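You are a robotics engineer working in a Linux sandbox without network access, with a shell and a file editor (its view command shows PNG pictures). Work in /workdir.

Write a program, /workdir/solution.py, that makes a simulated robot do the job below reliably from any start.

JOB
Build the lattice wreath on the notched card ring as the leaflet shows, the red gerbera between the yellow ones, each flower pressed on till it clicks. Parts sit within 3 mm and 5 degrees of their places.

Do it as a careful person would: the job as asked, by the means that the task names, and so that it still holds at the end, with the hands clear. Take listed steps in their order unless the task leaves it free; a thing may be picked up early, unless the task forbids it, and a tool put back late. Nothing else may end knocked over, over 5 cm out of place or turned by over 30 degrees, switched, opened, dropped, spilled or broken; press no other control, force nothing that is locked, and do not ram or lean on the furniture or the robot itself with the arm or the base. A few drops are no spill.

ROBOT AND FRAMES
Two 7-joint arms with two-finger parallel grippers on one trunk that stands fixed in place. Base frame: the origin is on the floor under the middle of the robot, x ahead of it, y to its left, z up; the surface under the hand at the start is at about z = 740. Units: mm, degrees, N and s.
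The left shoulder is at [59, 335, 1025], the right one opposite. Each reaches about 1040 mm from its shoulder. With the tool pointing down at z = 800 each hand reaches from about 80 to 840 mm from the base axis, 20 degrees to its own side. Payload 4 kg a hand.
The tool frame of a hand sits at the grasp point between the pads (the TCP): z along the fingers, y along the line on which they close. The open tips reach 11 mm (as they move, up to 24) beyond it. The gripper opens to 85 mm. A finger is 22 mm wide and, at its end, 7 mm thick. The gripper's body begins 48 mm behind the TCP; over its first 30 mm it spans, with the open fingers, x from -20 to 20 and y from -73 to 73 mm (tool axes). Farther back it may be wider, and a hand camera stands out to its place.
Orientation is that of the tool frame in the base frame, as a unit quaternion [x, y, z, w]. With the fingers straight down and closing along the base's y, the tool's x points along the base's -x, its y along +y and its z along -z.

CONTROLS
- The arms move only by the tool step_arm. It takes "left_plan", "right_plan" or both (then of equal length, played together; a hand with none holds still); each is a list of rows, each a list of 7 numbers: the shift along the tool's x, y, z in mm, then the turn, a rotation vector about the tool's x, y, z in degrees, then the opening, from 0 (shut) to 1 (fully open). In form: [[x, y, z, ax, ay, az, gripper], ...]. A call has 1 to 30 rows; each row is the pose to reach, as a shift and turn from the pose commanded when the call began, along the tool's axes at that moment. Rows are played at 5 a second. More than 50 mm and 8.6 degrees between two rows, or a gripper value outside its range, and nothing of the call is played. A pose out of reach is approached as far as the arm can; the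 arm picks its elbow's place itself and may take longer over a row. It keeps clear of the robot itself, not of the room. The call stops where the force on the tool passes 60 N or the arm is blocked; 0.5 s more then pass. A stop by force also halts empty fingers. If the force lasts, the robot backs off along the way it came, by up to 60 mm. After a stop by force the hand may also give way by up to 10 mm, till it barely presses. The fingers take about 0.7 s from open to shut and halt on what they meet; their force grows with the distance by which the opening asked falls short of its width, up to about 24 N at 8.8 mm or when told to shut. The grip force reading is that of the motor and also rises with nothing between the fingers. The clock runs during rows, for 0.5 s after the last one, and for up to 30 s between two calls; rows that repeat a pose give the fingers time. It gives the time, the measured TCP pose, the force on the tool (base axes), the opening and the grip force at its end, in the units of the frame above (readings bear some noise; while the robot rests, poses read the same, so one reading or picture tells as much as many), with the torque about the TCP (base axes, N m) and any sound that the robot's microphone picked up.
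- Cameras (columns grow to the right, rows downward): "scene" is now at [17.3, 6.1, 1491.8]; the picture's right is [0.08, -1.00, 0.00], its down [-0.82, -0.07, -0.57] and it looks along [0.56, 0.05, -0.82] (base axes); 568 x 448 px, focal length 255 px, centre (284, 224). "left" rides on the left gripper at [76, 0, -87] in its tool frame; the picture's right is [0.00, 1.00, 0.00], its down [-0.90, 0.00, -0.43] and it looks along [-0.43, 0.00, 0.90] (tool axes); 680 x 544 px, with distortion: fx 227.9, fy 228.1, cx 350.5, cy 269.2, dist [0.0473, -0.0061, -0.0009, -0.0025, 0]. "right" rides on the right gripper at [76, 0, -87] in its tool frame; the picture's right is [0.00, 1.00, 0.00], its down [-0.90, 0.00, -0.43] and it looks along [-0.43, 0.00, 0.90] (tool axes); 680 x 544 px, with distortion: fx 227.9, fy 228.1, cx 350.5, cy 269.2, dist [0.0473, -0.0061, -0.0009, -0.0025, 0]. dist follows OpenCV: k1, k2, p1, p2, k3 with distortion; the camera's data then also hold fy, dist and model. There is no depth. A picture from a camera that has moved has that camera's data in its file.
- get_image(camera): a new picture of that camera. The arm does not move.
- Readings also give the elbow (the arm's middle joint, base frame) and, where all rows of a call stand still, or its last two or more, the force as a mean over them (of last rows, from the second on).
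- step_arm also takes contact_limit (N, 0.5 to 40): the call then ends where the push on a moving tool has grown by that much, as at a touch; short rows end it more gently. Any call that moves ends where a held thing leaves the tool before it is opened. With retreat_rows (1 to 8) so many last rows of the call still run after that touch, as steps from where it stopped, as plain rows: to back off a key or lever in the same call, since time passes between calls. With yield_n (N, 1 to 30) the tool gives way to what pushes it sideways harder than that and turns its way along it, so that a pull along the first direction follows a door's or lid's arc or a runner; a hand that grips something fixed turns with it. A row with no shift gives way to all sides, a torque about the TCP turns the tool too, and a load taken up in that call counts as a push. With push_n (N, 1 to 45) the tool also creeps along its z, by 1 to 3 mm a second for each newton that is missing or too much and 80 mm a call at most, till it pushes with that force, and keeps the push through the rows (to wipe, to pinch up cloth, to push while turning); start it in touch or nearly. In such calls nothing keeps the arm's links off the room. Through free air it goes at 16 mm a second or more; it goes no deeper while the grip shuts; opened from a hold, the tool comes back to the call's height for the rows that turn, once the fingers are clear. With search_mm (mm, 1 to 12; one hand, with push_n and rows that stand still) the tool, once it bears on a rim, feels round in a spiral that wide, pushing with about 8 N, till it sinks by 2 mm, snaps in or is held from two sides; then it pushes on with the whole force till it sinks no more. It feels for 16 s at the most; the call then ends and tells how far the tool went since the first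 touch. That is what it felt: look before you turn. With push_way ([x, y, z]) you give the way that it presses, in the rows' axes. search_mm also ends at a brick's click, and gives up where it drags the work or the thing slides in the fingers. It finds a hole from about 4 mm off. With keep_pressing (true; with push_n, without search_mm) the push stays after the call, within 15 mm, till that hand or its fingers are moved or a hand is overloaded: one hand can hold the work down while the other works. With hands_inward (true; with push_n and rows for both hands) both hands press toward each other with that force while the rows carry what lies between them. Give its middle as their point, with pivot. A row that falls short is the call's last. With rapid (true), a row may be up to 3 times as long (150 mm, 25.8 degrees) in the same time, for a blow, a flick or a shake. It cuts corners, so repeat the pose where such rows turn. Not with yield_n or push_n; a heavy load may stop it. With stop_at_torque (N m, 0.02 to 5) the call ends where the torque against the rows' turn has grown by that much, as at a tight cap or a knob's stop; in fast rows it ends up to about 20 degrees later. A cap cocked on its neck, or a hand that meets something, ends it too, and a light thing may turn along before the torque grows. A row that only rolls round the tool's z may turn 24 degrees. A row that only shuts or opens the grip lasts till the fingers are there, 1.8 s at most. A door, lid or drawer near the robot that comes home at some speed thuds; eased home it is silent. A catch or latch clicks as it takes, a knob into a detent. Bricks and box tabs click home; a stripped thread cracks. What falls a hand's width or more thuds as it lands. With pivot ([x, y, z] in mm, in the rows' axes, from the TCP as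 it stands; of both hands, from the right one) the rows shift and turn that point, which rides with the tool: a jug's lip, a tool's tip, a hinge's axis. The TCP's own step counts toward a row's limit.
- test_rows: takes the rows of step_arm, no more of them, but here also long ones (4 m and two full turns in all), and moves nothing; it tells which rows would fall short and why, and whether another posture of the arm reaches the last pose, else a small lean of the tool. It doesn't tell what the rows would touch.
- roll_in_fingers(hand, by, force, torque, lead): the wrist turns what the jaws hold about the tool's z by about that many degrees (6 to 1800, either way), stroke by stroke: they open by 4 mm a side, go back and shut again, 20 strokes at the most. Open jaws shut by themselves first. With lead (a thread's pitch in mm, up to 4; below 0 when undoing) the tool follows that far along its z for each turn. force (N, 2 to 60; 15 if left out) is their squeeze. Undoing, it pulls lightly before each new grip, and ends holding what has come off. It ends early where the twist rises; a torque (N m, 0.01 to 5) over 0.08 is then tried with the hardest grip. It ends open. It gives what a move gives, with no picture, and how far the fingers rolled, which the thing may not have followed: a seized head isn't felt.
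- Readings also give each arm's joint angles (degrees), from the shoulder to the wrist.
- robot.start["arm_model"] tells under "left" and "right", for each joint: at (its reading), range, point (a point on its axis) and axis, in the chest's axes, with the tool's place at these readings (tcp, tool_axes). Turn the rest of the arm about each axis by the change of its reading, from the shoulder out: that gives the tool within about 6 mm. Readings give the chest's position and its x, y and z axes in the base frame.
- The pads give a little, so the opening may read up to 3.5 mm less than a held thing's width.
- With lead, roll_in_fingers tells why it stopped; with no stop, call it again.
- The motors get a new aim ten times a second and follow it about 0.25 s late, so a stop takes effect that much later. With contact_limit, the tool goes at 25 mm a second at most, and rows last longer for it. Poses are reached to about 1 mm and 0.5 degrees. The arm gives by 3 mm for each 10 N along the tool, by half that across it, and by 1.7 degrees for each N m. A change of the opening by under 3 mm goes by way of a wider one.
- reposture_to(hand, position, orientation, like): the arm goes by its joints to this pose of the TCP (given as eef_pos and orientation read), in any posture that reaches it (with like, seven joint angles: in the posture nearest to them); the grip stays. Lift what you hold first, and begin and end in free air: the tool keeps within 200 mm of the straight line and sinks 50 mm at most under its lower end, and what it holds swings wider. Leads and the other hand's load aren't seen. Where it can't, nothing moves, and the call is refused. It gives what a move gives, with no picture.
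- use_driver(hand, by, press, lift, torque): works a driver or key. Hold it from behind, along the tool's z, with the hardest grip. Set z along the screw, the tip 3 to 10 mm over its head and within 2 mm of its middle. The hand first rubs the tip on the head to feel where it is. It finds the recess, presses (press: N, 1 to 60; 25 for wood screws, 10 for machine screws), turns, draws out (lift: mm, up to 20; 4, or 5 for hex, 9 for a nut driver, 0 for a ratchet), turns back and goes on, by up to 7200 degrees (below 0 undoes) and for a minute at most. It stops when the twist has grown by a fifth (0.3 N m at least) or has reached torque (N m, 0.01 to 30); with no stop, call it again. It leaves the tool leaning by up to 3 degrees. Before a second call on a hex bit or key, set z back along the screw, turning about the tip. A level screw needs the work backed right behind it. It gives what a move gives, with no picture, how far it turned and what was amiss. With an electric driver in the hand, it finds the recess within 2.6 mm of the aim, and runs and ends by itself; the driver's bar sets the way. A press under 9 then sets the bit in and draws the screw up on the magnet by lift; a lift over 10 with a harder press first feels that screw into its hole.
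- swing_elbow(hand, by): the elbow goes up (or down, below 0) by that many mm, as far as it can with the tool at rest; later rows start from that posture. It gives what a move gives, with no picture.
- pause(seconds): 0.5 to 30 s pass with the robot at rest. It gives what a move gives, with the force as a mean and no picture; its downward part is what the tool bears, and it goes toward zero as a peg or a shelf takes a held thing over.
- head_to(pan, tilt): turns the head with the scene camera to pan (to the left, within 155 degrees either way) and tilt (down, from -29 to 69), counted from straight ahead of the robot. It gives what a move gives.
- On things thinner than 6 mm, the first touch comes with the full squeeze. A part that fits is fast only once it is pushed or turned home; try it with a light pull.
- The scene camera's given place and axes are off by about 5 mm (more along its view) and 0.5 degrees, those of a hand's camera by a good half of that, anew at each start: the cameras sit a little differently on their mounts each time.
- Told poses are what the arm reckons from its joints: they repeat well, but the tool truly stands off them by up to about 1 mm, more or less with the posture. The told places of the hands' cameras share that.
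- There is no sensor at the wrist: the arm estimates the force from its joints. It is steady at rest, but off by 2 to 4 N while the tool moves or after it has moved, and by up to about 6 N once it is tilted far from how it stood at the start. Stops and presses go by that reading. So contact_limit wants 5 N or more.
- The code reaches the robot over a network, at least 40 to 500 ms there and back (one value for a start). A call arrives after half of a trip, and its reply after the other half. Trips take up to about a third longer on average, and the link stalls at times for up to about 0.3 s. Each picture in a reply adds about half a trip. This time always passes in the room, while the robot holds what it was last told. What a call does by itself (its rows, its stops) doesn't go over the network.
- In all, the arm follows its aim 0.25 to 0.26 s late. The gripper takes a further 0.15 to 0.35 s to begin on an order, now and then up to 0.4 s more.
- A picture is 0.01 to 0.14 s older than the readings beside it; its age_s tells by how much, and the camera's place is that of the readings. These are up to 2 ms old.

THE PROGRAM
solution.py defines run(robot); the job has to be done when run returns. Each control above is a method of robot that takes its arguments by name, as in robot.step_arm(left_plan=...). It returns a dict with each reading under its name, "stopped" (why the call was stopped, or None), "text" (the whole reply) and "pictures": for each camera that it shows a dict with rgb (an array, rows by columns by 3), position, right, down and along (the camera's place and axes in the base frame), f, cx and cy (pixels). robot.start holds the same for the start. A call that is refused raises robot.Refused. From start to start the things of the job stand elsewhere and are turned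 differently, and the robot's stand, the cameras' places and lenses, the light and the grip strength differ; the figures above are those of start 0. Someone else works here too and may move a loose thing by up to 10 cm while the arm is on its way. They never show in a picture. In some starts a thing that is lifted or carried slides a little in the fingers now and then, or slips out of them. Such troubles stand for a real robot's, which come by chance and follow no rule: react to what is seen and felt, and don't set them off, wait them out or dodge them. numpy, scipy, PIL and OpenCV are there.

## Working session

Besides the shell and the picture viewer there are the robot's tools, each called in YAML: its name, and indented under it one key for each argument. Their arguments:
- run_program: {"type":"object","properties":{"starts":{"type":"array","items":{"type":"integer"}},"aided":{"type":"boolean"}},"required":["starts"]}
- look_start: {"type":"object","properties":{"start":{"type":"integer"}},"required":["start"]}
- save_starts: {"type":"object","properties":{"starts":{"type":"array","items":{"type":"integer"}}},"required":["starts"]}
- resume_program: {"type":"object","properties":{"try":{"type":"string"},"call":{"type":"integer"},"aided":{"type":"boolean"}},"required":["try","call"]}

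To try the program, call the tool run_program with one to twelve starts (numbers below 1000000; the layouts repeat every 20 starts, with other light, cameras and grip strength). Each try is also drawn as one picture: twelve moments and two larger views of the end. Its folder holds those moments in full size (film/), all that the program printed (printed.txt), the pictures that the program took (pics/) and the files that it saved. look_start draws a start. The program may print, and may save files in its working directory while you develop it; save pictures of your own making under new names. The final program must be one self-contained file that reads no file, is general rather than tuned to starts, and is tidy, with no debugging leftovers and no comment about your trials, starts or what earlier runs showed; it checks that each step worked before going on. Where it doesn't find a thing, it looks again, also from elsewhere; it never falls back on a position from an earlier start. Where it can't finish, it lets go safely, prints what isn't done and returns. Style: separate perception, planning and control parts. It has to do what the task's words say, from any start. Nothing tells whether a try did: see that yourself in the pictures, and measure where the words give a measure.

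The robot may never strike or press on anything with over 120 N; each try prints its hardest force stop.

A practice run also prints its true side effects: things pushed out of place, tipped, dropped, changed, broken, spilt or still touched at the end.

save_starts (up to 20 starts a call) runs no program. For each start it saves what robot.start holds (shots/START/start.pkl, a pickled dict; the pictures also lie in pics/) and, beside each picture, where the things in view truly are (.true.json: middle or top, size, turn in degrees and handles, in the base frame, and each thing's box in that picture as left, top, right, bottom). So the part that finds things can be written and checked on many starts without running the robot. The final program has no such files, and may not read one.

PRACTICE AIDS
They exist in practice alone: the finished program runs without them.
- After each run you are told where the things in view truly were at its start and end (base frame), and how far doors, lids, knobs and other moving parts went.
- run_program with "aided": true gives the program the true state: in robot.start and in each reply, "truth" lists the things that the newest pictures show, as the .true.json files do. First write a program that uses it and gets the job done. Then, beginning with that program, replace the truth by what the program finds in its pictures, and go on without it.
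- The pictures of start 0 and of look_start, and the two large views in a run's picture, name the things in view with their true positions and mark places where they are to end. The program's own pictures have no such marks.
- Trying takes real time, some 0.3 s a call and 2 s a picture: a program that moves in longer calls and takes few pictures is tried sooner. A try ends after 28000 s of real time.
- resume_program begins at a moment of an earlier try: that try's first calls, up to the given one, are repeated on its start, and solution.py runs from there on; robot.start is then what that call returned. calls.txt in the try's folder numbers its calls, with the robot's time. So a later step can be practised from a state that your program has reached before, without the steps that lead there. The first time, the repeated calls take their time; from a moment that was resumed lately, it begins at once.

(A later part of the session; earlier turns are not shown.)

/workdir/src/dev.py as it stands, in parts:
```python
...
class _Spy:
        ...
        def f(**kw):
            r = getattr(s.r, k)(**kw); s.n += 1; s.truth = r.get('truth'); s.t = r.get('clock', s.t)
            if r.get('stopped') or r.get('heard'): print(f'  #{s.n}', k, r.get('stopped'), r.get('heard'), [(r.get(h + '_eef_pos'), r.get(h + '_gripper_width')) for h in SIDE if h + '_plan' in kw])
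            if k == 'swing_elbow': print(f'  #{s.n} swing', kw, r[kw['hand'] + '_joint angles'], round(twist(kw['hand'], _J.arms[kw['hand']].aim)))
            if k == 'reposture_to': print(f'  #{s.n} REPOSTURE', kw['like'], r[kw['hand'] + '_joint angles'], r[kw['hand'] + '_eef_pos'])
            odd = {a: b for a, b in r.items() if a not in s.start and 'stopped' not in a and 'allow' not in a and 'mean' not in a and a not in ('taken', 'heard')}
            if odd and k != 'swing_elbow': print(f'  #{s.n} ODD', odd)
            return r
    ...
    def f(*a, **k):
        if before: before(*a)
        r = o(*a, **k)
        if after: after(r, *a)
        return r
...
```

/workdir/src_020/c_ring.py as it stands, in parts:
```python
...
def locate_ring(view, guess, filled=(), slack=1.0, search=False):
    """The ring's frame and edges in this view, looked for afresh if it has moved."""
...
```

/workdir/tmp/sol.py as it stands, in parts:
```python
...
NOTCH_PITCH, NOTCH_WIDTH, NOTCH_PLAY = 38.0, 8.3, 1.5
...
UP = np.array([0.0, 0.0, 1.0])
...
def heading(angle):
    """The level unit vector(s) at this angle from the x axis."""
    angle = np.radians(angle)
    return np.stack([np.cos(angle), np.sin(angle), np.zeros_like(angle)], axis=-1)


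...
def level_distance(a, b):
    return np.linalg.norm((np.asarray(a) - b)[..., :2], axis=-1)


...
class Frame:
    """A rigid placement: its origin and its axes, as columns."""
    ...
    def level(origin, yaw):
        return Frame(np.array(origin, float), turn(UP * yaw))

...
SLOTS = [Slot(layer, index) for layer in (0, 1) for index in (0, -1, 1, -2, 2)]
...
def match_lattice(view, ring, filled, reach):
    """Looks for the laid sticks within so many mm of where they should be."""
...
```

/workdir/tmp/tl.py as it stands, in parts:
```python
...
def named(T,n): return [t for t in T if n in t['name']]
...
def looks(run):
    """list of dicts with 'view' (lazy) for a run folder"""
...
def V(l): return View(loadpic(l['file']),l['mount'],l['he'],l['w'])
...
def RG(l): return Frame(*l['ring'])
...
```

```bash
cd /workdir/tmp; export OMP_NUM_THREADS=1; cat > t41.py <<'EOF'
from tl import *
L=looks('025_start68')
for n in range(254,264):
    if n in L:
        l=L[n];t=named(l['truth'],'ring')[0];r=RG(l);f=locate_ring(V(l),r,SLOTS)
        print(n,l['hand'],r.origin[:2],round(r.yaw,2),'->',f and (f[0](UP*15),round(f[0].yaw,2),round(f[0].tilt,2),f[1:]),t['centre'],t['yaw'])
EOF
python3 t41.py | cut -c1-300; cat ../src/c_ring.py | head -210
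```

```text
254 right [429.33  83.21] 1.39 -> (array([429.22,  82.6 , 756.29]), 1.5, 0.0, (Edges(points=array([[  -0.  , -108.  ,    8.5 ],
       [  -0.  , -103.  ,    8.5 ],
       [  -0.  ,  -98.  ,    8.5 ],
       [  -0.  ,  -93.  ,    8.5 ],
       [  -0.  ,  -83.  ,    8.5 ],
       [  -0.  ,  -68.  ,    8.5 ],
       [  -0.  ,  -63.  ,    8.5 ],
       [  -0.  ,  -58.  ,    8.5 ],
       [  -0.  ,  -53.  ,    8.5 ],
       [  -0.  ,  -48.  ,    8.5 ],
       [  -0.  ,  -43.  ,    8.5 ],
       [  -0.  ,  -28.  ,    8.5 ],
       [  -0.  ,  -23.  ,    8.5 ],
       [  -0.  ,  -18.  ,    8.5 ],
       [  -0.  ,  -13.  ,    8.5 ],
       [  -0.  ,   -8.  ,    8.5 ],
       [  -0.  ,   -3.  ,    8.5 ],
       [  38.  , -101.6 ,    8.5 ],
       [  38.  ,  -96.6 ,    8.5 ],
       [  38.  ,  -91.6 ,    8.5 ],
       [  38.  ,  -86.6 ,    8.5 ],
       [  38.  ,  -81.6 ,    8.5 ],
       [  38.  ,  -71.6 ,    8.5 ],
       [  38.  ,  -66.6 ,    8.5 ],
       [  38.  ,  -61.6 ,    8.5 ],
       [  38.  ,  -56.6 ,    8.5 ],
       [  38.  ,  -51.6 ,    8.5 ],
       [  38.  ,  -46.6 ,    8.5 ],
       [  38.  ,  -41.6 ,    8.5 ],
       [  38.  ,  -31.6 ,    8.5 ],
       [  38.  ,  -26.6 ,    8.5 ],
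       [  38.  ,  -21.6 ,    8.5 ],
       [  38.  ,  -16.6 ,    8.5 ],
       [  38.  ,  -11.6 ,    8.5 ],
       [  38.  ,   -6.6 ,    8.5 ],
       [  38.  ,   -1.6 ,    8.5 ],
       [  38.  ,    8.4 ,    8.5 ],
       [ -38.  , -101.6 ,    8.5 ],
       [ -38.  ,  -96.6 ,    8.5 ],
       [ -38.  ,  -91.6 ,    8.5 ],
       [ -38.  ,  -86.6 ,    8.5 ],
       [ -38.  ,  -81.6 ,    8.5 ],
       [ -38.  ,  -71.6 ,    8.5 ],
       [ -38.  ,  -66.6 ,    8.5 ],
       [ -38.  ,  -61.6 ,    8.5 ],
       [ -38.  ,  -41.6 ,    8.5 ],
       [  76.  ,  -79.64,    8.5 ],
       [  76.  ,  -69.64,    8.5 ],
       [  76.  ,  -64.64,    8.5 ],
       [  76.  ,  -59.64,    8.5 ],
       [  76.  ,  -54.64,    8.5 ],
       [  76.  ,  -49.64,    8.5 ],
       [  76.  ,  -44.64,    8.5 ],
       [  76.  ,  -29.64,    8.5 ],
       [  76.  ,  -24.64,    8.5 ],
       [  76.  ,  -19.64,    8.5 ],
       [  76.  ,  -14.64,    8.5 ],
       [  76.  ,   -9.64,    8.5 ],
       [  76.  ,   -4.64,    8.5 ],
       [ -76.  ,  -69.64,    8.5 ],
       [ -76.  ,  -64.64,    8.5 ],
       [ -76.  ,  -59.64,    8.5 ],
       [ -76.  ,  -54.64,    8.5 ],
       [ -76.  ,  -49.64,    8.5 ],
       [ -76.  ,  -44.64,    8.5 ],
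       [ -76.  ,  -29.64,    8.5 ],
       [ -76.  ,  -24.64,    8.5 ],
       [ -76.  ,  -19.64,    8.5 ],
       [ -76.  ,  -14.64,    8.5 ],
       [ -76.  ,   -9.64,    8.5 ],
       [ -76.  ,   -4.64,    8.5 ],
       [-108.  ,    0.  ,   15.5 ],
       [-103.  ,    0.  ,   15.5 ],
       [ -98.  ,    0.  ,   15.5 ],
       [ -88.  ,    0.  ,   15.5 ],
       [ -83.  ,    0.  ,   15.5 ],
       [ -68.  ,    0.  ,   15.5 ],
       [ -63.  ,    0.  ,   15.5 ],
       [ -58.  ,    0.  ,   15.5 ],
       [ -48.  ,    0.  ,   15.5 ],
       [-101.6 ,  -38.  ,   15.5 ],
       [ -96.6 ,  -38.  ,   15.5 ],
       [ -86.6 ,  -38.  ,   15.5 ],
       [ -81.6 ,  -38.  ,   15.5 ],
       [ -66.6 ,  -38.  ,   15.5 ],
       [ -61.6 ,  -38.  ,   15.5 ],
       [ -56.6 ,  -38.  ,   15.5 ],
       [ -51.6 ,  -38.  ,   15.5 ],
       [ -46.6 ,  -38.  ,   15.5 ],
       [ -31.6 ,  -38.  ,   15.5 ],
       [ -26.6 ,  -38.  ,   15.5 ],
       [ -21.6 ,  -38.  ,   15.5 ],
       [ -16.6 ,  -38.  ,   15.5 ],
       [ -11.6 ,  -38.  ,   15.5 ],
       [  -6.6 ,  -38.  ,   15.5 ],
       [   8.4 ,  -38.  ,   15.5 ],
       [  13.4 ,  -38.  ,   15.5 ],
       [  18.4 ,  -38.  ,   15.5 ],
       [  23.4 ,  -38.  ,   15.5 ],
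       [  28.4 ,  -38.  ,   15.5 ],
       [  43.4 ,  -38.  ,   15.5 ],
       [  48.4 ,  -38.  ,   15.5 ],
       [  53.4 ,  -38.  ,   15.5 ],
       [  58.4 ,  -38.  ,   15.5 ],
       [  63.4 ,  -38.  ,   15.5 ],
       [  68.4 ,  -38.  ,   15.5 ],
       [  78.4 ,  -38.  ,   15.5 ],
       [  83.4 ,  -38.  ,   15.5 ],
       [  88.4 ,  -38.  ,   15.5 ],
       [  93.4 ,  -38.  ,   15.5 ],
       [  98.4 ,  -38.  ,   15.5 ],
       [ -79.64,  -76.  ,   15.5 ],
       [ -69.64,  -76.  ,   15.5 ],
       [ -64.64,  -76.  ,   15.5 ],
       [ -59.64,  -76.  ,   15.5 ],
       [ -54.64,  -76.  ,   15.5 ],
       [ -49.64,  -76.  ,   15.5 ],
       [ -44.64,  -76.  ,   15.5 ],
       [ -29.64,  -76.  ,   15.5 ],
       [ -24.64,  -76.  ,   15.5 ],
       [ -19.64,  -76.  ,   15.5 ],
       [ -14.64,  -76.  ,   15.5 ],
       [  -9.64,  -76.  ,   15.5 ],
       [  -4.64,  -76.  ,   15.5 ],
       [   5.36,  -76.  ,   15.5 ],
       [  10.36,  -76.  ,   15.5 ],
       [  15.36,  -76.  ,   15.5 ],
       [  20.36,  -76.  ,   15.5 ],
       [  25.36,  -76.  ,   15.5 ],
       [  30.36,  -76.  ,   15.5 ],
       [  45.36,  -76.  ,   15.5 ],
       [  50.36,  -76.  ,   15.5 ],
       [  55.36,  -76.  ,   15.5 ],
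       [  60.36,  -76.  ,   15.5 ],
       [  65.36,  -76.  ,   15.5 ]]), pixels=array([[352.77, 199.29],
       [352.6 , 193.33],
       [352.51, 187.22],
       [352.5 , 180.96],
       [352.08, 167.96],
       [351.3 , 147.14],
       [351.14, 139.82],
       [350.7 , 132.29],
       [350.46, 124.54],
       [350.48, 116.55],
       [350.11, 108.34],
       [349.26,  82.12],
       [349.01,  72.82],
       [348.55,  63.22],
       [348.46,  53.29],
       [348.13,  43.03],
       [347.89,  32.42],
       [396.02, 190.17],
       [396.46, 183.98],
       [396.8 , 177.65],
       [397.33, 171.15],
       [397.66, 164.48],
       [398.51, 150.61],
       [398.62, 143.4 ],
       [399.06, 135.98],
       [399.34, 128.36],
       [400.01, 120.49],
       [400.35, 112.41],
       [400.76, 104.09],
       [401.81,  86.64],
       [402.44,  77.5 ],
       [402.8 ,  68.09],
       [403.28,  58.36],
       [403.86,  48.3 ],
       [404.86,  37.85],
       [405.18,  27.13],
       [407.05,   4.4 ],
       [308.01, 192.88],
       [307.41, 186.73],
       [306.63, 180.43],
       [305.77, 173.97],
       [304.98, 167.35],
       [303.18, 153.56],
       [302.5 , 146.38],
       [301.58, 139.  ],
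       [297.95, 107.26],
       [443.89, 159.82],
       [446.23, 145.66],
       [447.29, 138.29],
       [448.42, 130.71],
       [449.65, 122.91],
       [450.78, 114.89],
       [451.91, 106.64],
       [455.78,  80.3 ],
       [457.09,  70.97],
       [458.51,  61.34],
       [459.97,  51.38],
       [461.55,  41.09],
       [462.83,  30.52],
       [255.55, 151.57],
       [254.39, 144.29],
       [252.86, 136.81],
       [251.27, 129.1 ],
       [249.82, 121.18],
       [248.28, 113.02],
       [243.14,  87.02],
       [241.16,  77.79],
       [239.29,  68.28],
       [237.5 ,  58.47],
       [235.41,  48.32],
       [233.25,  37.82],
       [172.48,  21.41],
       [180.79,  21.44],
       [189.18,  21.7 ],
       [205.71,  21.82],
       [214.09,  22.34],
       [238.45,  21.86],
       [246.44,  21.29],
       [254.6 ,  21.41],
       [270.7 ,  20.95],
       [204.8 , 100.09],
       [212.11, 100.09],
       [226.67, 100.09],
       [233.92, 100.1 ],
       [255.46,  99.73],
       [262.52,  99.21],
       [269.68,  99.19],
       [276.82,  99.15],
       [283.94,  99.08],
       [305.17,  98.43],
       [312.23,  98.12],
       [319.28,  97.87],
       [326.35,  97.85],
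       [333.4 ,  97.65],
       [340.45,  97.47],
       [361.58,  97.41],
       [368.62,  96.76],
       [375.65,  96.92],
       [382.7 ,  96.69],
       [389.75,  96.39],
       [410.94,  95.59],
       [418.08,  94.82],
       [425.14,  94.79],
       [432.22,  94.71],
       [439.35,  94.34],
       [446.5 ,  93.96],
       [460.89,  92.97],
       [468.09,  92.6 ],
       [475.34,  92.1 ],
       [482.57,  91.74],
       [489.76,  91.6 ],
       [249.75, 160.1 ],
       [262.69, 159.99],
       [269.12, 159.86],
       [275.56, 159.89],
       [282.  , 160.  ],
       [288.38, 159.82],
       [294.74, 159.55],
       [313.88, 159.86],
       [320.2 , 159.52],
       [326.52, 159.34],
       [332.84, 159.06],
       [339.16, 158.91],
       [345.47, 158.72],
       [358.1 , 158.55],
       [364.42, 158.22],
       [370.73, 157.78],
       [377.06, 157.19],
       [383.39, 157.25],
       [389.72, 156.95],
       [408.78, 156.03],
       [415.15, 155.87],
       [421.53, 155.55],
       [427.95, 155.1 ],
       [434.39, 154.53]]), normals=array([[-1.  ,  0.02],
       [-1.  ,  0.02],
       [-1.  ,  0.02],
       [-1.  ,  0.02],
       [-1.  ,  0.02],
       [-1.  ,  0.03],
       [-1.  ,  0.03],
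       [-1.  ,  0.03],
       [-1.  ,  0.03],
       [-1.  ,  0.03],
       [-1.  ,  0.03],
       [-1.  ,  0.03],
       [-1.  ,  0.03],
       [-1.  ,  0.03],
       [-1.  ,  0.03],
       [-1.  ,  0.03],
       [-1.  ,  0.03],
       [-1.  , -0.06],
       [-1.  , -0.06],
       [-1.  , -0.06],
       [-1.  , -0.06],
       [-1.  , -0.06],
       [-1.  , -0.06],
       [-1.  , -0.06],
       [-1.  , -0.06],
       [-1.  , -0.06],
       [-1.  , -0.06],
       [-1.  , -0.06],
       [-1.  , -0.06],
       [-1.  , -0.06],
       [-1.  , -0.06],
       [-1.  , -0.06],
       [-1.  , -0.06],
       [-1.  , -0.06],
       [-1.  , -0.06],
       [-1.  , -0.06],
       [-1.  , -0.06],
       [-0.99,  0.11],
       [-0.99,  0.11],
       [-0.99,  0.11],
       [-0.99,  0.11],
       [-0.99,  0.11],
       [-0.99,  0.11],
       [-0.99,  0.11],
       [-0.99,  0.11],
       [-0.99,  0.12],
       [-0.99, -0.14],
       [-0.99, -0.15],
       [-0.99, -0.15],
       [-0.99, -0.15],
       [-0.99, -0.15],
       [-0.99, -0.15],
       [-0.99, -0.15],
       [-0.99, -0.15],
       [-0.99, -0.15],
       [-0.99, -0.15],
       [-0.99, -0.15],
       [-0.99, -0.15],
       [-0.99, -0.15],
       [-0.98,  0.2 ],
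       [-0.98,  0.2 ],
       [-0.98,  0.2 ],
       [-0.98,  0.2 ],
       [-0.98,  0.2 ],
       [-0.98,  0.2 ],
       [-0.98,  0.2 ],
       [-0.98,  0.2 ],
       [-0.98,  0.2 ],
       [-0.98,  0.2 ],
       [-0.98,  0.2 ],
       [-0.98,  0.2 ],
       [ 0.01, -1.  ],
       [ 0.01, -1.  ],
       [ 0.01, -1.  ],
       [ 0.  , -1.  ],
       [ 0.  , -1.  ],
       [-0.  , -1.  ],
       [-0.  , -1.  ],
       [-0.01, -1.  ],
       [-0.01, -1.  ],
       [ 0.  , -1.  ],
       [-0.  , -1.  ],
       [-0.  , -1.  ],
       [-0.  , -1.  ],
       [-0.01, -1.  ],
       [-0.01, -1.  ],
       [-0.01, -1.  ],
       [-0.01, -1.  ],
       [-0.02, -1.  ],
       [-0.02, -1.  ],
       [-0.02, -1.  ],
       [-0.02, -1.  ],
       [-0.03, -1.  ],
       [-0.03, -1.  ],
       [-0.03, -1.  ],
       [-0.03, -1.  ],
       [-0.04, -1.  ],
       [-0.04, -1.  ],
       [-0.04, -1.  ],
       [-0.04, -1.  ],
       [-0.05, -1.  ],
       [-0.05, -1.  ],
       [-0.05, -1.  ],
       [-0.05, -1.  ],
       [-0.05, -1.  ],
       [-0.05, -1.  ],
       [-0.06, -1.  ],
       [-0.06, -1.  ],
       [-0.06, -1.  ],
       [-0.06, -1.  ],
       [-0.06, -1.  ],
       [-0.01, -1.  ],
       [-0.02, -1.  ],
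       [-0.02, -1.  ],
       [-0.02, -1.  ],
       [-0.02, -1.  ],
       [-0.02, -1.  ],
       [-0.02, -1.  ],
       [-0.02, -1.  ],
       [-0.03, -1.  ],
       [-0.03, -1.  ],
       [-0.03, -1.  ],
       [-0.03, -1.  ],
       [-0.03, -1.  ],
       [-0.03, -1.  ],
       [-0.03, -1.  ],
       [-0.03, -1.  ],
       [-0.04, -1.  ],
       [-0.04, -1.  ],
       [-0.04, -1.  ],
       [-0.04, -1.  ],
       [-0.04, -1.  ],
       [-0.04, -1.  ],
       [-0.05, -1.  ],
       [-0.05, -1.  ]]), glare=array([0., 0., 0., 0., 0., 0., 0., 0., 0., 0., 0., 0., 0., 0., 0., 0., 0., 0., 0., 0., 0., 0., 0., 0., 0., 0., 0., 0., 0., 0., 0., 0., 0., 0., 0., 0., 0., 0., 0., 0., 0., 0., 0., 0., 0., 0., 0., 0.,
       0., 0., 0., 0., 0., 0., 0., 0., 0., 0., 0., 0., 0., 0., 0., 0., 0., 0., 0., 0., 0., 0., 0., 0., 0., 0., 0., 0., 0., 0., 0., 0., 0., 0., 0., 0., 0., 0., 0., 0., 0., 0., 0., 0., 0., 0., 0., 0.,
       0., 0., 0., 0., 0., 0., 0., 0., 0., 0., 0., 0., 0., 0., 0., 0., 0., 0., 0., 0., 0., 0., 0., 0., 0., 0., 0., 0., 0., 0., 0., 0., 0., 0., 0., 0., 0., 0., 0.]), expected=np.int64(195)),)) [429.0, 83.0, 766.0] -89.0
256 right [429.22  82.6 ] 1.5 -> (array([429.28,  82.56, 756.11]), 1.48, 0.0, (Edges(points=array([[  -0.  , -108.  ,    8.5 ],
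       [  -0.  , -103.  ,    8.5 ],
       [  -0.  ,  -98.  ,    8.5 ],
       [  -0.  ,  -93.  ,    8.5 ],
       [  -0.  ,  -83.  ,    8.5 ],
       [  -0.  ,  -68.  ,    8.5 ],
       [  -0.  ,  -63.  ,    8.5 ],
       [  -0.  ,  -58.  ,    8.5 ],
       [  -0.  ,  -53.  ,    8.5 ],
       [  -0.  ,  -48.  ,    8.5 ],
       [  -0.  ,  -43.  ,    8.5 ],
       [  -0.  ,  -28.  ,    8.5 ],
       [  -0.  ,  -23.  ,    8.5 ],
       [  -0.  ,  -18.  ,    8.5 ],
       [  -0.  ,  -13.  ,    8.5 ],
       [  -0.  ,   -8.  ,    8.5 ],
       [  -0.  ,   -3.  ,    8.5 ],
       [  38.  , -101.6 ,    8.5 ],
       [  38.  ,  -96.6 ,    8.5 ],
       [  38.  ,  -91.6 ,    8.5 ],
       [  38.  ,  -86.6 ,    8.5 ],
       [  38.  ,  -81.6 ,    8.5 ],
       [  38.  ,  -66.6 ,    8.5 ],
       [  38.  ,  -61.6 ,    8.5 ],
       [  38.  ,  -56.6 ,    8.5 ],
       [  38.  ,  -51.6 ,    8.5 ],
       [  38.  ,  -46.6 ,    8.5 ],
       [  38.  ,  -41.6 ,    8.5 ],
       [  38.  ,  -31.6 ,    8.5 ],
       [  38.  ,  -26.6 ,    8.5 ],
       [  38.  ,  -21.6 ,    8.5 ],
       [  38.  ,  -16.6 ,    8.5 ],
       [  38.  ,  -11.6 ,    8.5 ],
       [  38.  ,   -6.6 ,    8.5 ],
       [ -38.  , -101.6 ,    8.5 ],
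       [ -38.  ,  -96.6 ,    8.5 ],
       [ -38.  ,  -91.6 ,    8.5 ],
       [ -38.  ,  -86.6 ,    8.5 ],
       [ -38.  ,  -81.6 ,    8.5 ],
       [ -38.  ,  -66.6 ,    8.5 ],
       [ -38.  ,  -61.6 ,    8.5 ],
       [  76.  ,  -69.64,    8.5 ],
       [  76.  ,  -64.64,    8.5 ],
       [  76.  ,  -59.64,    8.5 ],
       [  76.  ,  -54.64,    8.5 ],
       [  76.  ,  -49.64,    8.5 ],
       [  76.  ,  -44.64,    8.5 ],
       [  76.  ,  -29.64,    8.5 ],
       [  76.  ,  -24.64,    8.5 ],
       [  76.  ,  -19.64,    8.5 ],
       [  76.  ,  -14.64,    8.5 ],
       [  76.  ,   -9.64,    8.5 ],
       [  76.  ,   -4.64,    8.5 ],
       [ -76.  ,  -69.64,    8.5 ],
       [ -76.  ,  -64.64,    8.5 ],
       [ -76.  ,  -59.64,    8.5 ],
       [ -76.  ,  -54.64,    8.5 ],
       [ -76.  ,  -49.64,    8.5 ],
       [ -76.  ,  -44.64,    8.5 ],
       [ -76.  ,  -29.64,    8.5 ],
       [ -76.  ,  -24.64,    8.5 ],
       [ -76.  ,  -19.64,    8.5 ],
       [ -76.  ,  -14.64,    8.5 ],
       [ -76.  ,   -9.64,    8.5 ],
       [ -76.  ,   -4.64,    8.5 ],
       [-101.6 ,  -38.  ,   15.5 ],
       [ -91.6 ,  -38.  ,   15.5 ],
       [ -86.6 ,  -38.  ,   15.5 ],
       [ -81.6 ,  -38.  ,   15.5 ],
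       [ -66.6 ,  -38.  ,   15.5 ],
       [ -61.6 ,  -38.  ,   15.5 ],
       [ -56.6 ,  -38.  ,   15.5 ],
       [ -51.6 ,  -38.  ,   15.5 ],
       [ -46.6 ,  -38.  ,   15.5 ],
       [ -41.6 ,  -38.  ,   15.5 ],
       [ -31.6 ,  -38.  ,   15.5 ],
       [ -26.6 ,  -38.  ,   15.5 ],
       [ -21.6 ,  -38.  ,   15.5 ],
       [ -16.6 ,  -38.  ,   15.5 ],
< truncated lines 485-2845 >
...[526.7 , 154.73],
       [522.65, 148.12],
       [485.14, 311.97],
       [481.46, 307.08],
       [477.71, 302.19],
       [474.02, 297.24],
       [470.12, 292.38],
       [458.8 , 277.39],
       [454.91, 272.39],
       [451.16, 267.26],
       [447.37, 262.13],
       [443.54, 256.97],
       [439.61, 251.84],
       [431.98, 241.27],
       [428.05, 235.98],
       [424.01, 230.72],
       [420.09, 225.32],
       [656.11, 212.14],
       [652.08, 205.78],
       [648.08, 199.35],
       [643.56, 193.06],
       [639.82, 186.43],
       [627.33, 166.68],
       [623.54, 159.81],
       [618.78, 153.33],
       [614.74, 146.44],
       [610.19, 139.75]]), normals=array([[ 0.48,  0.88],
       [ 0.48,  0.88],
       [ 0.48,  0.88],
       [ 0.48,  0.88],
       [ 0.48,  0.88],
       [ 0.48,  0.88],
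       [ 0.48,  0.88],
       [ 0.48,  0.88],
       [ 0.48,  0.88],
       [ 0.48,  0.88],
       [ 0.48,  0.88],
       [ 0.48,  0.88],
       [ 0.48,  0.87],
       [ 0.49,  0.87],
       [ 0.49,  0.87],
       [ 0.49,  0.87],
       [ 0.49,  0.87],
       [ 0.53,  0.85],
       [ 0.53,  0.85],
       [ 0.53,  0.85],
       [ 0.53,  0.85],
       [ 0.53,  0.85],
       [ 0.53,  0.85],
       [ 0.53,  0.85],
       [ 0.53,  0.85],
       [ 0.53,  0.85],
       [ 0.53,  0.85],
       [ 0.53,  0.85],
       [ 0.53,  0.85],
       [ 0.53,  0.85],
       [ 0.53,  0.85],
       [ 0.53,  0.85],
       [ 0.53,  0.85],
       [ 0.53,  0.85],
       [ 0.53,  0.85],
       [ 0.53,  0.85],
       [ 0.53,  0.85],
       [ 0.53,  0.85],
       [ 0.53,  0.85],
       [ 0.53,  0.85],
       [ 0.54,  0.84],
       [ 0.44,  0.9 ],
       [ 0.44,  0.9 ],
       [ 0.44,  0.9 ],
       [ 0.44,  0.9 ],
       [ 0.44,  0.9 ],
       [ 0.44,  0.9 ],
       [ 0.58,  0.82],
       [ 0.57,  0.82],
       [ 0.57,  0.82],
       [ 0.57,  0.82],
       [ 0.57,  0.82],
       [ 0.57,  0.82],
       [ 0.57,  0.82],
       [ 0.57,  0.82],
       [ 0.57,  0.82],
       [ 0.57,  0.82],
       [ 0.57,  0.82],
       [ 0.57,  0.82],
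       [ 0.57,  0.82],
       [ 0.57,  0.82],
       [ 0.57,  0.82],
       [ 0.58,  0.82],
       [ 0.58,  0.82],
       [ 0.58,  0.82],
       [ 0.58,  0.82],
       [ 0.58,  0.82],
       [ 0.58,  0.82],
       [ 0.58,  0.82],
       [ 0.58,  0.82],
       [ 0.58,  0.82],
       [ 0.4 ,  0.92],
       [ 0.4 ,  0.92],
       [ 0.4 ,  0.92],
       [ 0.4 ,  0.92],
       [ 0.4 ,  0.92],
       [-0.8 ,  0.6 ],
       [-0.8 ,  0.6 ],
       [-0.8 ,  0.6 ],
       [-0.8 ,  0.6 ],
       [-0.8 ,  0.6 ],
       [-0.8 ,  0.59],
       [-0.81,  0.59],
       [-0.81,  0.59],
       [-0.81,  0.59],
       [-0.81,  0.59],
       [-0.81,  0.59],
       [-0.81,  0.59],
       [-0.81,  0.59],
       [-0.81,  0.59],
       [-0.81,  0.59],
       [-0.81,  0.59],
       [-0.81,  0.58],
       [-0.81,  0.58],
       [-0.81,  0.58],
       [-0.81,  0.58],
       [-0.81,  0.58],
       [-0.82,  0.58],
       [-0.82,  0.58],
       [-0.82,  0.58],
       [-0.82,  0.57],
       [-0.82,  0.57],
       [-0.82,  0.57],
       [-0.82,  0.57],
       [-0.82,  0.57],
       [-0.82,  0.57],
       [-0.82,  0.57],
       [-0.82,  0.57],
       [-0.82,  0.57],
       [-0.82,  0.57],
       [-0.82,  0.57],
       [-0.82,  0.57],
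       [-0.82,  0.57],
       [-0.82,  0.57],
       [-0.82,  0.57],
       [-0.83,  0.56],
       [-0.83,  0.56],
       [-0.83,  0.56],
       [-0.83,  0.56],
       [-0.83,  0.56],
       [-0.83,  0.56],
       [-0.83,  0.55],
       [-0.83,  0.55],
       [-0.83,  0.55],
       [-0.84,  0.55],
       [-0.84,  0.54],
       [-0.84,  0.54],
       [-0.84,  0.54],
       [-0.84,  0.54],
       [-0.79,  0.61],
       [-0.8 ,  0.61],
       [-0.8 ,  0.61],
       [-0.8 ,  0.61],
       [-0.8 ,  0.6 ],
       [-0.8 ,  0.6 ],
       [-0.8 ,  0.6 ],
       [-0.8 ,  0.6 ],
       [-0.8 ,  0.6 ],
       [-0.8 ,  0.6 ],
       [-0.8 ,  0.6 ],
       [-0.8 ,  0.6 ],
       [-0.8 ,  0.6 ],
       [-0.8 ,  0.6 ],
       [-0.8 ,  0.6 ],
       [-0.85,  0.53],
       [-0.85,  0.53],
       [-0.85,  0.53],
       [-0.85,  0.53],
       [-0.85,  0.52],
       [-0.85,  0.52],
       [-0.86,  0.52],
       [-0.86,  0.52],
       [-0.86,  0.52],
       [-0.86,  0.51]]), glare=array([0., 0., 0., 0., 0., 0., 0., 0., 0., 0., 0., 0., 0., 0., 0., 0., 0., 0., 0., 0., 0., 0., 0., 0., 0., 0., 0., 0., 0., 0., 0., 0., 0., 0., 0., 0., 0., 0., 0., 0., 0., 0., 0., 0., 0., 0., 0., 0.,
       0., 0., 0., 0., 0., 0., 0., 0., 0., 0., 0., 0., 0., 0., 0., 0., 0., 0., 0., 0., 0., 0., 0., 0., 0., 0., 0., 0., 0., 0., 0., 0., 0., 0., 0., 0., 0., 0., 0., 0., 0., 0., 0., 0., 0., 0., 0., 0.,
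       0., 0., 0., 0., 0., 0., 0., 0., 0., 0., 0., 0., 0., 0., 0., 0., 0., 0., 0., 0., 0., 0., 0., 0., 0., 0., 0., 0., 0., 0., 0., 0., 0., 0., 0., 0., 0., 0., 0., 0., 0., 0., 0., 0., 0., 0., 0., 0.,
       0., 0., 0., 0., 0., 0., 0., 0., 0., 0.]), expected=np.int64(222)),)) [429.0, 83.0, 766.0] -89.0
# ======================================================================================
# Perception: the leaflet, the ring, the lattice in it, and the hand cameras' seats
# ======================================================================================

@dataclass
class Edges:
    """Model points, each with a line in the picture on which it was found."""
    points: np.ndarray
    pixels: np.ndarray
    normals: np.ndarray
    glare: np.ndarray               # one where a bright face may look too large
    expected: int

    def __add__(self, other):
        arrays = ("points", "pixels", "normals", "glare")
        return Edges(*(np.concatenate([getattr(self, a), getattr(other, a)]) for a in arrays),
                     self.expected + other.expected)

    def those(self, chosen):
        return Edges(self.points[chosen], self.pixels[chosen], self.normals[chosen],
                     self.glare[chosen], self.expected)

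    def misses(self, view, frame, spread, camera=None):
        offsets = view.project(frame(self.points), camera) - self.pixels
        return (offsets * self.normals).sum(axis=1) + spread * self.glare


def find_hoops(view):
    """The middles of the ring-sized hoops in view, the clearest first."""
    grid = view.footprint(RING_HEIGHT - 4, 0.33)
    warm, bare, clear = view.sample(grid.points, view.warm, view.bare, view.clear)
    solid = ramp(warm, 0.04, 0.11)

    def share(image, inner, outer):
        kernel = band(inner, outer, grid.scale)
        return correlate(image, kernel) / np.maximum(correlate(clear, kernel), 0.4)

    score = (share(solid, RING_INNER + 3, RING_OUTER - 3) - 1
             + 0.5 * share(bare, 75, RING_INNER - 8)
             + 0.5 * share(bare, RING_OUTER + 5, RING_OUTER + 20))
    return [at_height(grid.points[cell], 0) for cell in grid.peaks(score, 0.42, 100)]


def spot_ring(view):
    """About where the bare ring is, or None. Unlike the plait, it is smooth."""
    circles = heading(np.arange(0, 360.0)) * np.arange(123, 138.0, 2)[:, None, None]
    for middle in find_hoops(view):
        bright, seen = view.sample(at_height(middle, RING_HEIGHT - 4) + circles,
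                                   view.bright, view.clear)
        grain = np.abs(np.log((bright + 8) / (np.roll(bright, 2, axis=1) + 8)))
        if np.percentile(grain[seen > 0.5], 40) < 0.028:
            return Frame.level(middle, 0)
    return None


def spot_leaflet(view):
    """The middle of the leaflet's lower edge, x pointing behind it, or None."""
    grid = view.footprint(0, 0.2)
    bare = view.sample(grid.points, view.bare)
    x, y = np.mgrid[-55:56, -55:56] / grid.scale

    def best_at(yaw):
        c, s, _ = heading(yaw)
        behind, beside = x * c + y * s, np.abs(y * c - x * s) - LEAFLET_WIDTH / 2
        table = [(np.abs(behind + 15) < 15) & (beside < 0),
                 (np.abs(behind - 15) < 15) & (np.abs(beside - 20) < 20)]
        paper = [(np.abs(behind - 25) < 25) & (beside < 0) & (beside > -w) for w in (40, np.inf)]
        kernel = sum(a / a.sum() - b / b.sum() for a, b in zip(table, paper)) / 2
        point, score = grid.peak(correlate(bare, kernel))
        return Frame.level(point, yaw), score

    leaflet, score = max(map(best_at, np.arange(-30, 31, 2.0)), key=lambda found: found[1])
    return leaflet if score > 0.6 else None


def ring_outline(filled):
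    """Points on the edges of the ring's top face, with normals that lead off the face."""
    points, normals = [], []
    outward = heading(np.arange(1, 360, 2.0))
    for radius, sign in ((RING_OUTER, 1), (RING_INNER, -1)):
        to_notch = np.abs(np.abs(outward[:, :2, None]) * radius - NOTCH_PITCH * np.arange(3))
        whole = to_notch.min(axis=(1, 2)) > 6.5
        points += list(outward[whole] * radius)
        normals += list(outward[whole] * sign)
    for slot in SLOTS:
        if slot in filled:
            continue
        frame, end = slot.frame, STICK_LENGTH[slot.kind] / 2 + NOTCH_PLAY
        for way in (-1, 1):
            for side in (-1, 1):
                for along in np.arange(slot.free_span + 6, end - 2, 2.5):
                    points.append(frame([way * along, side * NOTCH_WIDTH / 2, 0]))
                    normals.append(-side * frame.axes[:, 1])
                points.append(frame([way * end, side, 0]))
                normals.append(-way * frame.axes[:, 0])
    return np.array(points) * [1, 1, 0] + UP * RING_HEIGHT, np.array(normals)


def picture_normals(view, points, normals):
    """Pixels of points on level lines, and the lines' normals in the picture."""
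    pixels = view.project(points)
    along = unit(view.project(points + np.cross(normals, UP)) - pixels)
    across = view.project(points + normals) - pixels
    return pixels, unit(across - along * (across * along).sum(axis=1, keepdims=True))


def match_outline(view, ring, filled, reach):
    """Looks for the top face's edges within so many pixels of where they should be."""
    points, normals = ring_outline(filled)
    pixels, across = picture_normals(view, ring(points), normals @ ring.axes.T)
    steps = np.arange(-reach - 1, reach + 1.01, 0.5)
    lines = pixels[:, None] + across[:, None] * steps[:, None]
    values = view.read(view.bright, lines)
    seen = view.read(view.clear, lines).min(axis=1) > 0.99
    index, drop = row_peaks(values[:, :-3] - values[:, 3:])
    pixels = pixels + across * (steps[0] + 0.5 * (index + 1.5))[:, None]
    found = seen & (drop > 6)
    return Edges(points[found], pixels[found], across[found], np.ones(found.sum()), seen.sum())


def stick_middles(view, points, along, reach):
    """Looks sideways from each point for a stick: its middle, if found, and if in sight."""
    across = unit(np.cross(along, points - view.camera.origin))
    steps = np.arange(-reach - 5.5, reach + 5.51, 0.5)
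    straw, clear = view.sample(points[:, None] + across[:, None] * steps[:, None],
                               view.straw, view.clear)
    rise = straw[:, 6:] - straw[:, :-6]
    up, down = np.maximum(rise[:, :-14], 0), np.maximum(-rise[:, 14:], 0)
    index, contrast = row_peaks(2 * up * down / (up + down + 1e-6))
    middles = points + across * (steps[0] + 0.5 * (index + 10))[:, None]
    seen = clear.min(axis=1) > 0.99
    return middles, seen & (contrast > max(0.15, 0.55 * np.percentile(contrast * seen, 94))), seen


def match_lattice(view, ring, filled, reach):
    """Looks for the laid sticks within so many mm of where they should be."""
    rows = [(slot.frame, np.arange(8 - slot.free_span, slot.free_span - 8, 5)) for slot in filled]
    points = np.concatenate([f.origin + np.outer(x, f.axes[:, 0]) for f, x in rows])
    along = np.concatenate([np.tile(f.axes[:, 0], (len(x), 1)) for f, x in rows]) @ ring.axes.T
    middles, found, seen = stick_middles(view, ring(points), along, reach)
    pixels, across = picture_normals(view, middles, np.cross(UP, along))
    return Edges(points[found], pixels[found], across[found], np.zeros(found.sum()), seen.sum())


def fit_ring(view, ring, filled=(), slack=1.0):
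    """Refines the ring's frame on its edges and its sticks; None if they aren't there.

    A full lattice is enough by itself, and the plait hides the edges from then on.
    Slack is how far, in mm, the camera's own place may be off.
    """
    change = np.zeros(7)
    stiffness = np.array([0.01, 0.01, 3 / slack, 20 / slack, 20 / slack, 0.05, 3])
    for reach in (6, 3, 2):
        frame = ring.moved(change[:3], change[3:6])
        edges = match_lattice(view, frame, filled, reach) if filled else None
        if len(filled) < len(SLOTS):
            outline = match_outline(view, frame, filled, reach)
            edges = edges + outline if edges else outline
        if len(edges.points) < 40:
            return None

        def misses(x):
            return edges.misses(view, ring.moved(x[:3], x[3:6]), x[6])

        change = least_squares(lambda x: np.r_[misses(x), x * stiffness], change,
                               loss="soft_l1", f_scale=0.3, max_nfev=25).x
    agreeing = np.abs(misses(change)) < 0.8
    if agreeing.sum() < max(35, 0.42 * edges.expected):
        return None
    return ring.moved(change[:3], change[3:6]), edges.those(agreeing)


def best_ring_yaw(view, middle, near, filled):
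    """The turn, within 45 degrees of near, at which the notches or the sticks show."""
    def evidence(yaw):
        ring, total = Frame.level(middle, yaw), 0.0
        for slot in filled or SLOTS:
            if filled:
                along, lift, image = np.arange(-80.0, 81, 8), 0.0, view.straw
            else:
                along = np.outer([-1, 1], slot.free_span + np.arange(4, 16, 2)).ravel()
                lift, image = RING_HEIGHT - LAYER_HEIGHT[slot.layer], -view.bright
            local = [[[x, y, lift] for x in along] for y in (-10, 0, 10)]
            values, clear = view.sample((ring @ slot.frame)(local), image, view.clear)
            total += ((values[1] - values[::2].max(axis=0)) * clear.min(axis=0)).sum()
        return total
    return max(near + np.arange(-45, 45, 1.5), key=evidence)


def lattice_phase(view, guess):
    """The frame nearest to the guess whose cells are those of the full lattice in view."""
    grid = Grid(guess.moved(UP * np.mean(LAYER_HEIGHT)), 120, 120, 0.5)
    straw = ramp(view.sample(grid.points, view.straw), 0, 1)
    ridges = straw - blur(straw, 5)

    def wave(yaw):
        cells = (grid.points - guess.origin) @ heading(yaw) / NOTCH_PITCH
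        return (ridges * np.exp(2j * np.pi * cells)).sum()

    yaw = max(guess.yaw + np.arange(-45.0, 45), key=lambda a: abs(wave(a) * wave(a + 90)))
    shift = sum(heading(a) * np.angle(wave(a)) for a in (yaw, yaw + 90)) * NOTCH_PITCH / (2 * np.pi)
    return Frame.level(guess.origin + shift, yaw)


def step_to_lattice(view, ring):
    """The lattice repeats: steps the frame by whole cells till its sticks match best."""
    def match(frame):
        edges = match_lattice(view, frame, SLOTS, 3)
        return len(edges.points) - 0.4 * edges.expected + 9 * (frame is ring)
```

View /workdir/tmp/o.png

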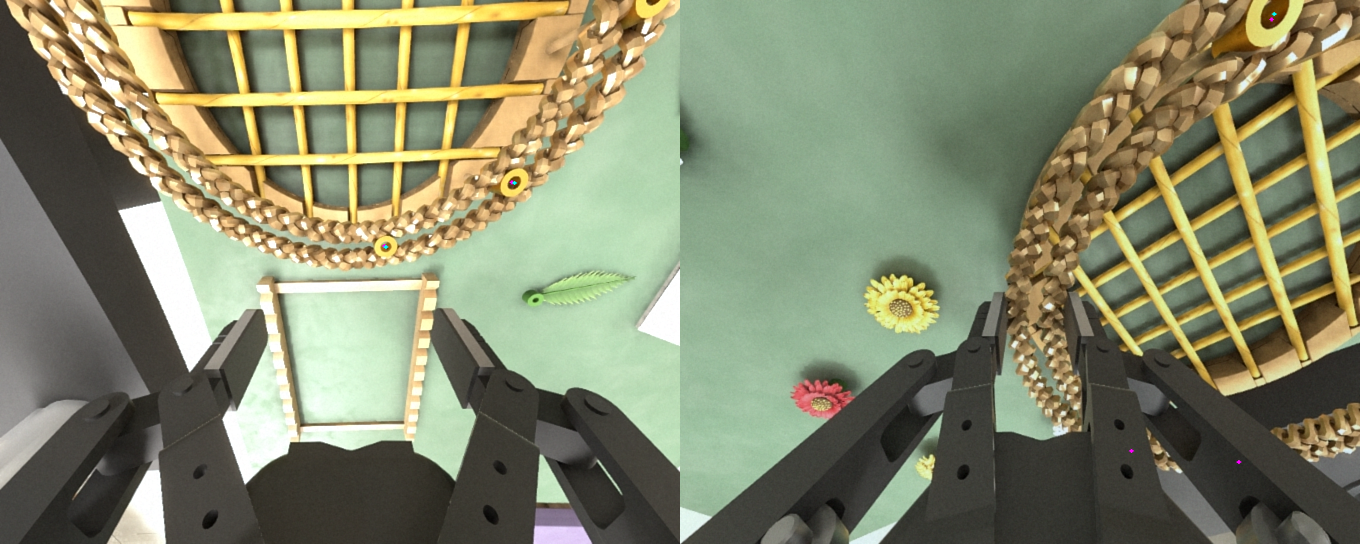

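```bash
cd /workdir/tmp; export OMP_NUM_THREADS=1; sed -i 's/,f\[1:\])/,len(f[1].points),int(f[1].expected))/' t41.py; python3 t41.py | cut -c1-200 | head; sed -n '/^def step_to_lattice/,/^def calibrate_mount/p' ../src/c_ring.py | head -70
```

```text
254 right [429.33  83.21] 1.39 -> (array([429.22,  82.6 , 756.29]), 1.5, 0.0, 135, 195) [429.0, 83.0, 766.0] -89.0
256 right [429.22  82.6 ] 1.5 -> (array([429.28,  82.56, 756.11]), 1.48, 0.0, 122, 178) [429.0, 83.0, 766.0] -89.0
257 left [429.28  82.56] 1.48 -> (array([429.67,  82.8 , 756.33]), 1.41, 0.02, 186, 305) [429.0, 83.0, 766.0] -89.0
259 right [429.67  82.8 ] 1.41 -> (array([429.24,  82.58, 756.14]), 1.46, 0.0, 120, 179) [429.0, 83.0, 766.0] -89.0
260 left [429.24  82.58] 1.46 -> (array([430.62,  44.93, 756.65]), 1.4, 0.05, 169, 271) [429.0, 83.0, 766.0] -89.0
262 right [430.62  44.93] 1.4 -> (array([429.27,  82.6 , 756.15]), 1.47, 0.01, 122, 179) [429.0, 83.0, 766.0] -89.0
263 left [429.27  82.6 ] 1.47 -> (array([429.46,  82.87, 756.4 ]), 1.3, 0.01, 154, 222) [429.0, 83.0, 766.0] -89.0
def step_to_lattice(view, ring):
    """The lattice repeats: steps the frame by whole cells till its sticks match best."""
    def match(frame):
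        edges = match_lattice(view, frame, SLOTS, 3)
        return len(edges.points) - 0.4 * edges.expected + 9 * (frame is ring)

    for _ in range(4):
        steps = [ring @ Frame.level(NOTCH_PITCH * way.round(), 0)
                 for way in heading(np.arange(0, 360, 45.0))]
        best = max([ring] + steps, key=match)
        if best is ring:
            break
        ring = best
    return ring


def locate_ring(view, guess, filled=(), slack=1.0, search=False):
    """The ring's frame and edges in this view, looked for afresh if it has moved."""
    fit = None if search else fit_ring(view, guess, filled, slack)
    if len(filled) == len(SLOTS):
        frame = fit[0] if fit else lattice_phase(view, guess)
        stepped = step_to_lattice(view, frame)
        return fit if fit and stepped is frame else fit_ring(view, stepped, filled)
    if fit and level_distance(fit[0].origin, guess.origin) < 3:
        return fit
    for middle in find_hoops(view):
        if level_distance(middle, guess.origin) < 150:
            yaw = best_ring_yaw(view, middle, guess.yaw, filled)
            return fit_ring(view, Frame.level(middle, yaw), filled, slack) or fit
    return fit


def turn_to_pegs(views, ring):
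    """The notches repeat every quarter turn; the pegs tell which quarter is meant."""
    def evidence(frame):
        total = 0.0
        for view in views:
            for foot in frame(PEGS):
                shaft = foot + np.outer(np.arange(PEG_HEIGHT - 12, PEG_HEIGHT, 2), UP)
                across = unit(np.cross(UP, foot - view.camera.origin))
                lines = shaft + across * np.array([-5, 0, 5])[:, None, None]
                warm, clear = view.sample(lines, view.warm, view.clear)
                total += (np.maximum(warm[1] - warm[::2].max(axis=0), 0) * clear.min(axis=0)).sum()
        return total
    return max((Frame.level(ring.origin, ring.yaw + 90 * k) for k in range(4)), key=evidence)


def sight_ring(view, guess):
    """The empty ring's frame and edges, for a camera whose seat isn't known yet, or None."""
    for ahead in (0, -6, 6, -12, 12):
        view.camera = view.mounted(np.array([0, 0, ahead, 0, 0, 0.0]))
        fit = locate_ring(view, guess, slack=30, search=True)
        if fit and len(fit[1].points) > 0.8 * fit[1].expected:
            return fit
    return None


def solve_mount(views, fits):
    """The camera's seat and the ring's frame on which these fits agree, or None."""
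    fits = [(view, *fit) for view, fit in zip(views, fits) if fit]
    if len(fits) < 3:
        return None
    first = Frame.level(at_height(fits[0][1].origin, 0), fits[0][1].yaw)
    arm_stiffness = np.array([1.2, 1.2, 1.2, 6, 6, 6, 1])

    def ring_of(x):
        return first.moved([x[6], x[7], 0], UP * x[8])

    def residuals(x):
        own = x[9:].reshape(-1, 7)
```

```bash
cd /workdir/tmp; export OMP_NUM_THREADS=1; nproc; cat > t42.py <<'EOF'
"""margins of the lattice's cell step"""
from tl import *
R={}
for run in sys.argv[1:]:
    L=looks(run);N=list(L)
    for n,m in zip(N,N[1:]):
        l=L[n]
        if l['filled']<10 or not l['file'] or 'watch_ring' not in l['where']: continue
        r=RG(L[m]);t=named(l['truth'],'ring')
        if not t or level_distance(r.origin,t[0]['centre'])>3: print('OFF',run,n,l['where'],t and (r.origin-t[0]['centre'])[:2]);r=RG(l)
        if not t or level_distance(r.origin,t[0]['centre'])>3: continue
        v=V(l)
        def match(f):
            e=match_lattice(v,f,SLOTS,3);return len(e.points)-.4*e.expected
        s=match(r);d=[s-match(r@Frame.level(NOTCH_PITCH*w.round(),0)) for w in heading(np.arange(0,360,45.))]
        R.setdefault(l['where'][-2]+(l['held'][0][:1] if l['held'] else ''),[]).append(round(min(d)))
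for k,v in R.items(): print(k,sorted(v))
EOF
(python3 t42.py 025_start68 025_start1035 025_start1012 025_start1013 025_start1016 > a.txt 2>&1 &  python3 t42.py 025_start1017 025_start1018 025_start1022 014_start2{1,2,3} > b.txt 2>&1; wait); cut -c1-300 a.txt b.txt | head -30
```

```text
1
OFF 025_start68 260 ['lower_plait', 'eyelet_sightings', 'watch_ring'] [  1.62 -38.07]
lower_plait [17, 18, 20, 25, 26, 28, 31]
eyelet_sightings [15, 17, 18, 19, 19, 24, 24, 24, 25, 25, 27, 28, 31, 32]
eyelet_sightingsp [-8, -8, -7, -5, -4, -4, -2, 0, 4, 5, 7, 8, 12, 13]
push_onto_pegf [14, 15, 19, 19, 20, 21, 23, 23, 23, 24, 25, 25, 25, 25, 27, 28, 29, 31, 32, 33]
straighten_fern [10, 11, 13, 13, 13, 14, 15, 15, 16, 17, 20, 21, 21, 22, 23, 24, 24, 24, 24, 25, 26, 27, 27, 27, 27, 29, 29, 29, 29, 30, 31, 32, 33, 33, 34]
push_onto_pegy [20, 20, 22, 22, 22, 22, 23, 24, 25, 28, 28]
push_onto_pegr [15, 16, 19, 20, 22]
push_onto_pegw [15, 16, 16, 19, 23, 23, 24, 27, 27, 28]
lower_plait [20, 22, 24, 24, 25, 25, 27]
eyelet_sightings [23, 23, 24, 24, 24, 24, 24, 24, 24, 25, 25, 25, 25, 25, 25, 25, 25, 25, 26]
eyelet_sightingsp [-3, -2, -2, -2, -2, -1, -1, 0, 1, 1, 3, 4, 4, 4, 5, 7, 7, 8, 8]
push_onto_pegf [14, 17, 17, 19, 19, 19, 19, 19, 21, 21, 22, 22, 22, 22, 23, 24, 24, 24, 25, 25, 25, 27, 27, 32]
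straighten_fern [13, 13, 14, 14, 15, 18, 20, 20, 21, 22, 22, 22, 22, 22, 23, 23, 24, 25, 26, 27, 27, 27, 27, 27, 27, 27, 28, 28, 28, 29, 29, 29, 30, 30, 30, 31]
push_onto_pegy [17, 19, 21, 22, 23, 24, 25, 25, 25, 26, 26, 27, 27, 27]
push_onto_pegr [16, 18, 20, 21, 21, 22, 26]
push_onto_pegw [11, 15, 17, 19, 22, 25, 29, 31, 32]
```

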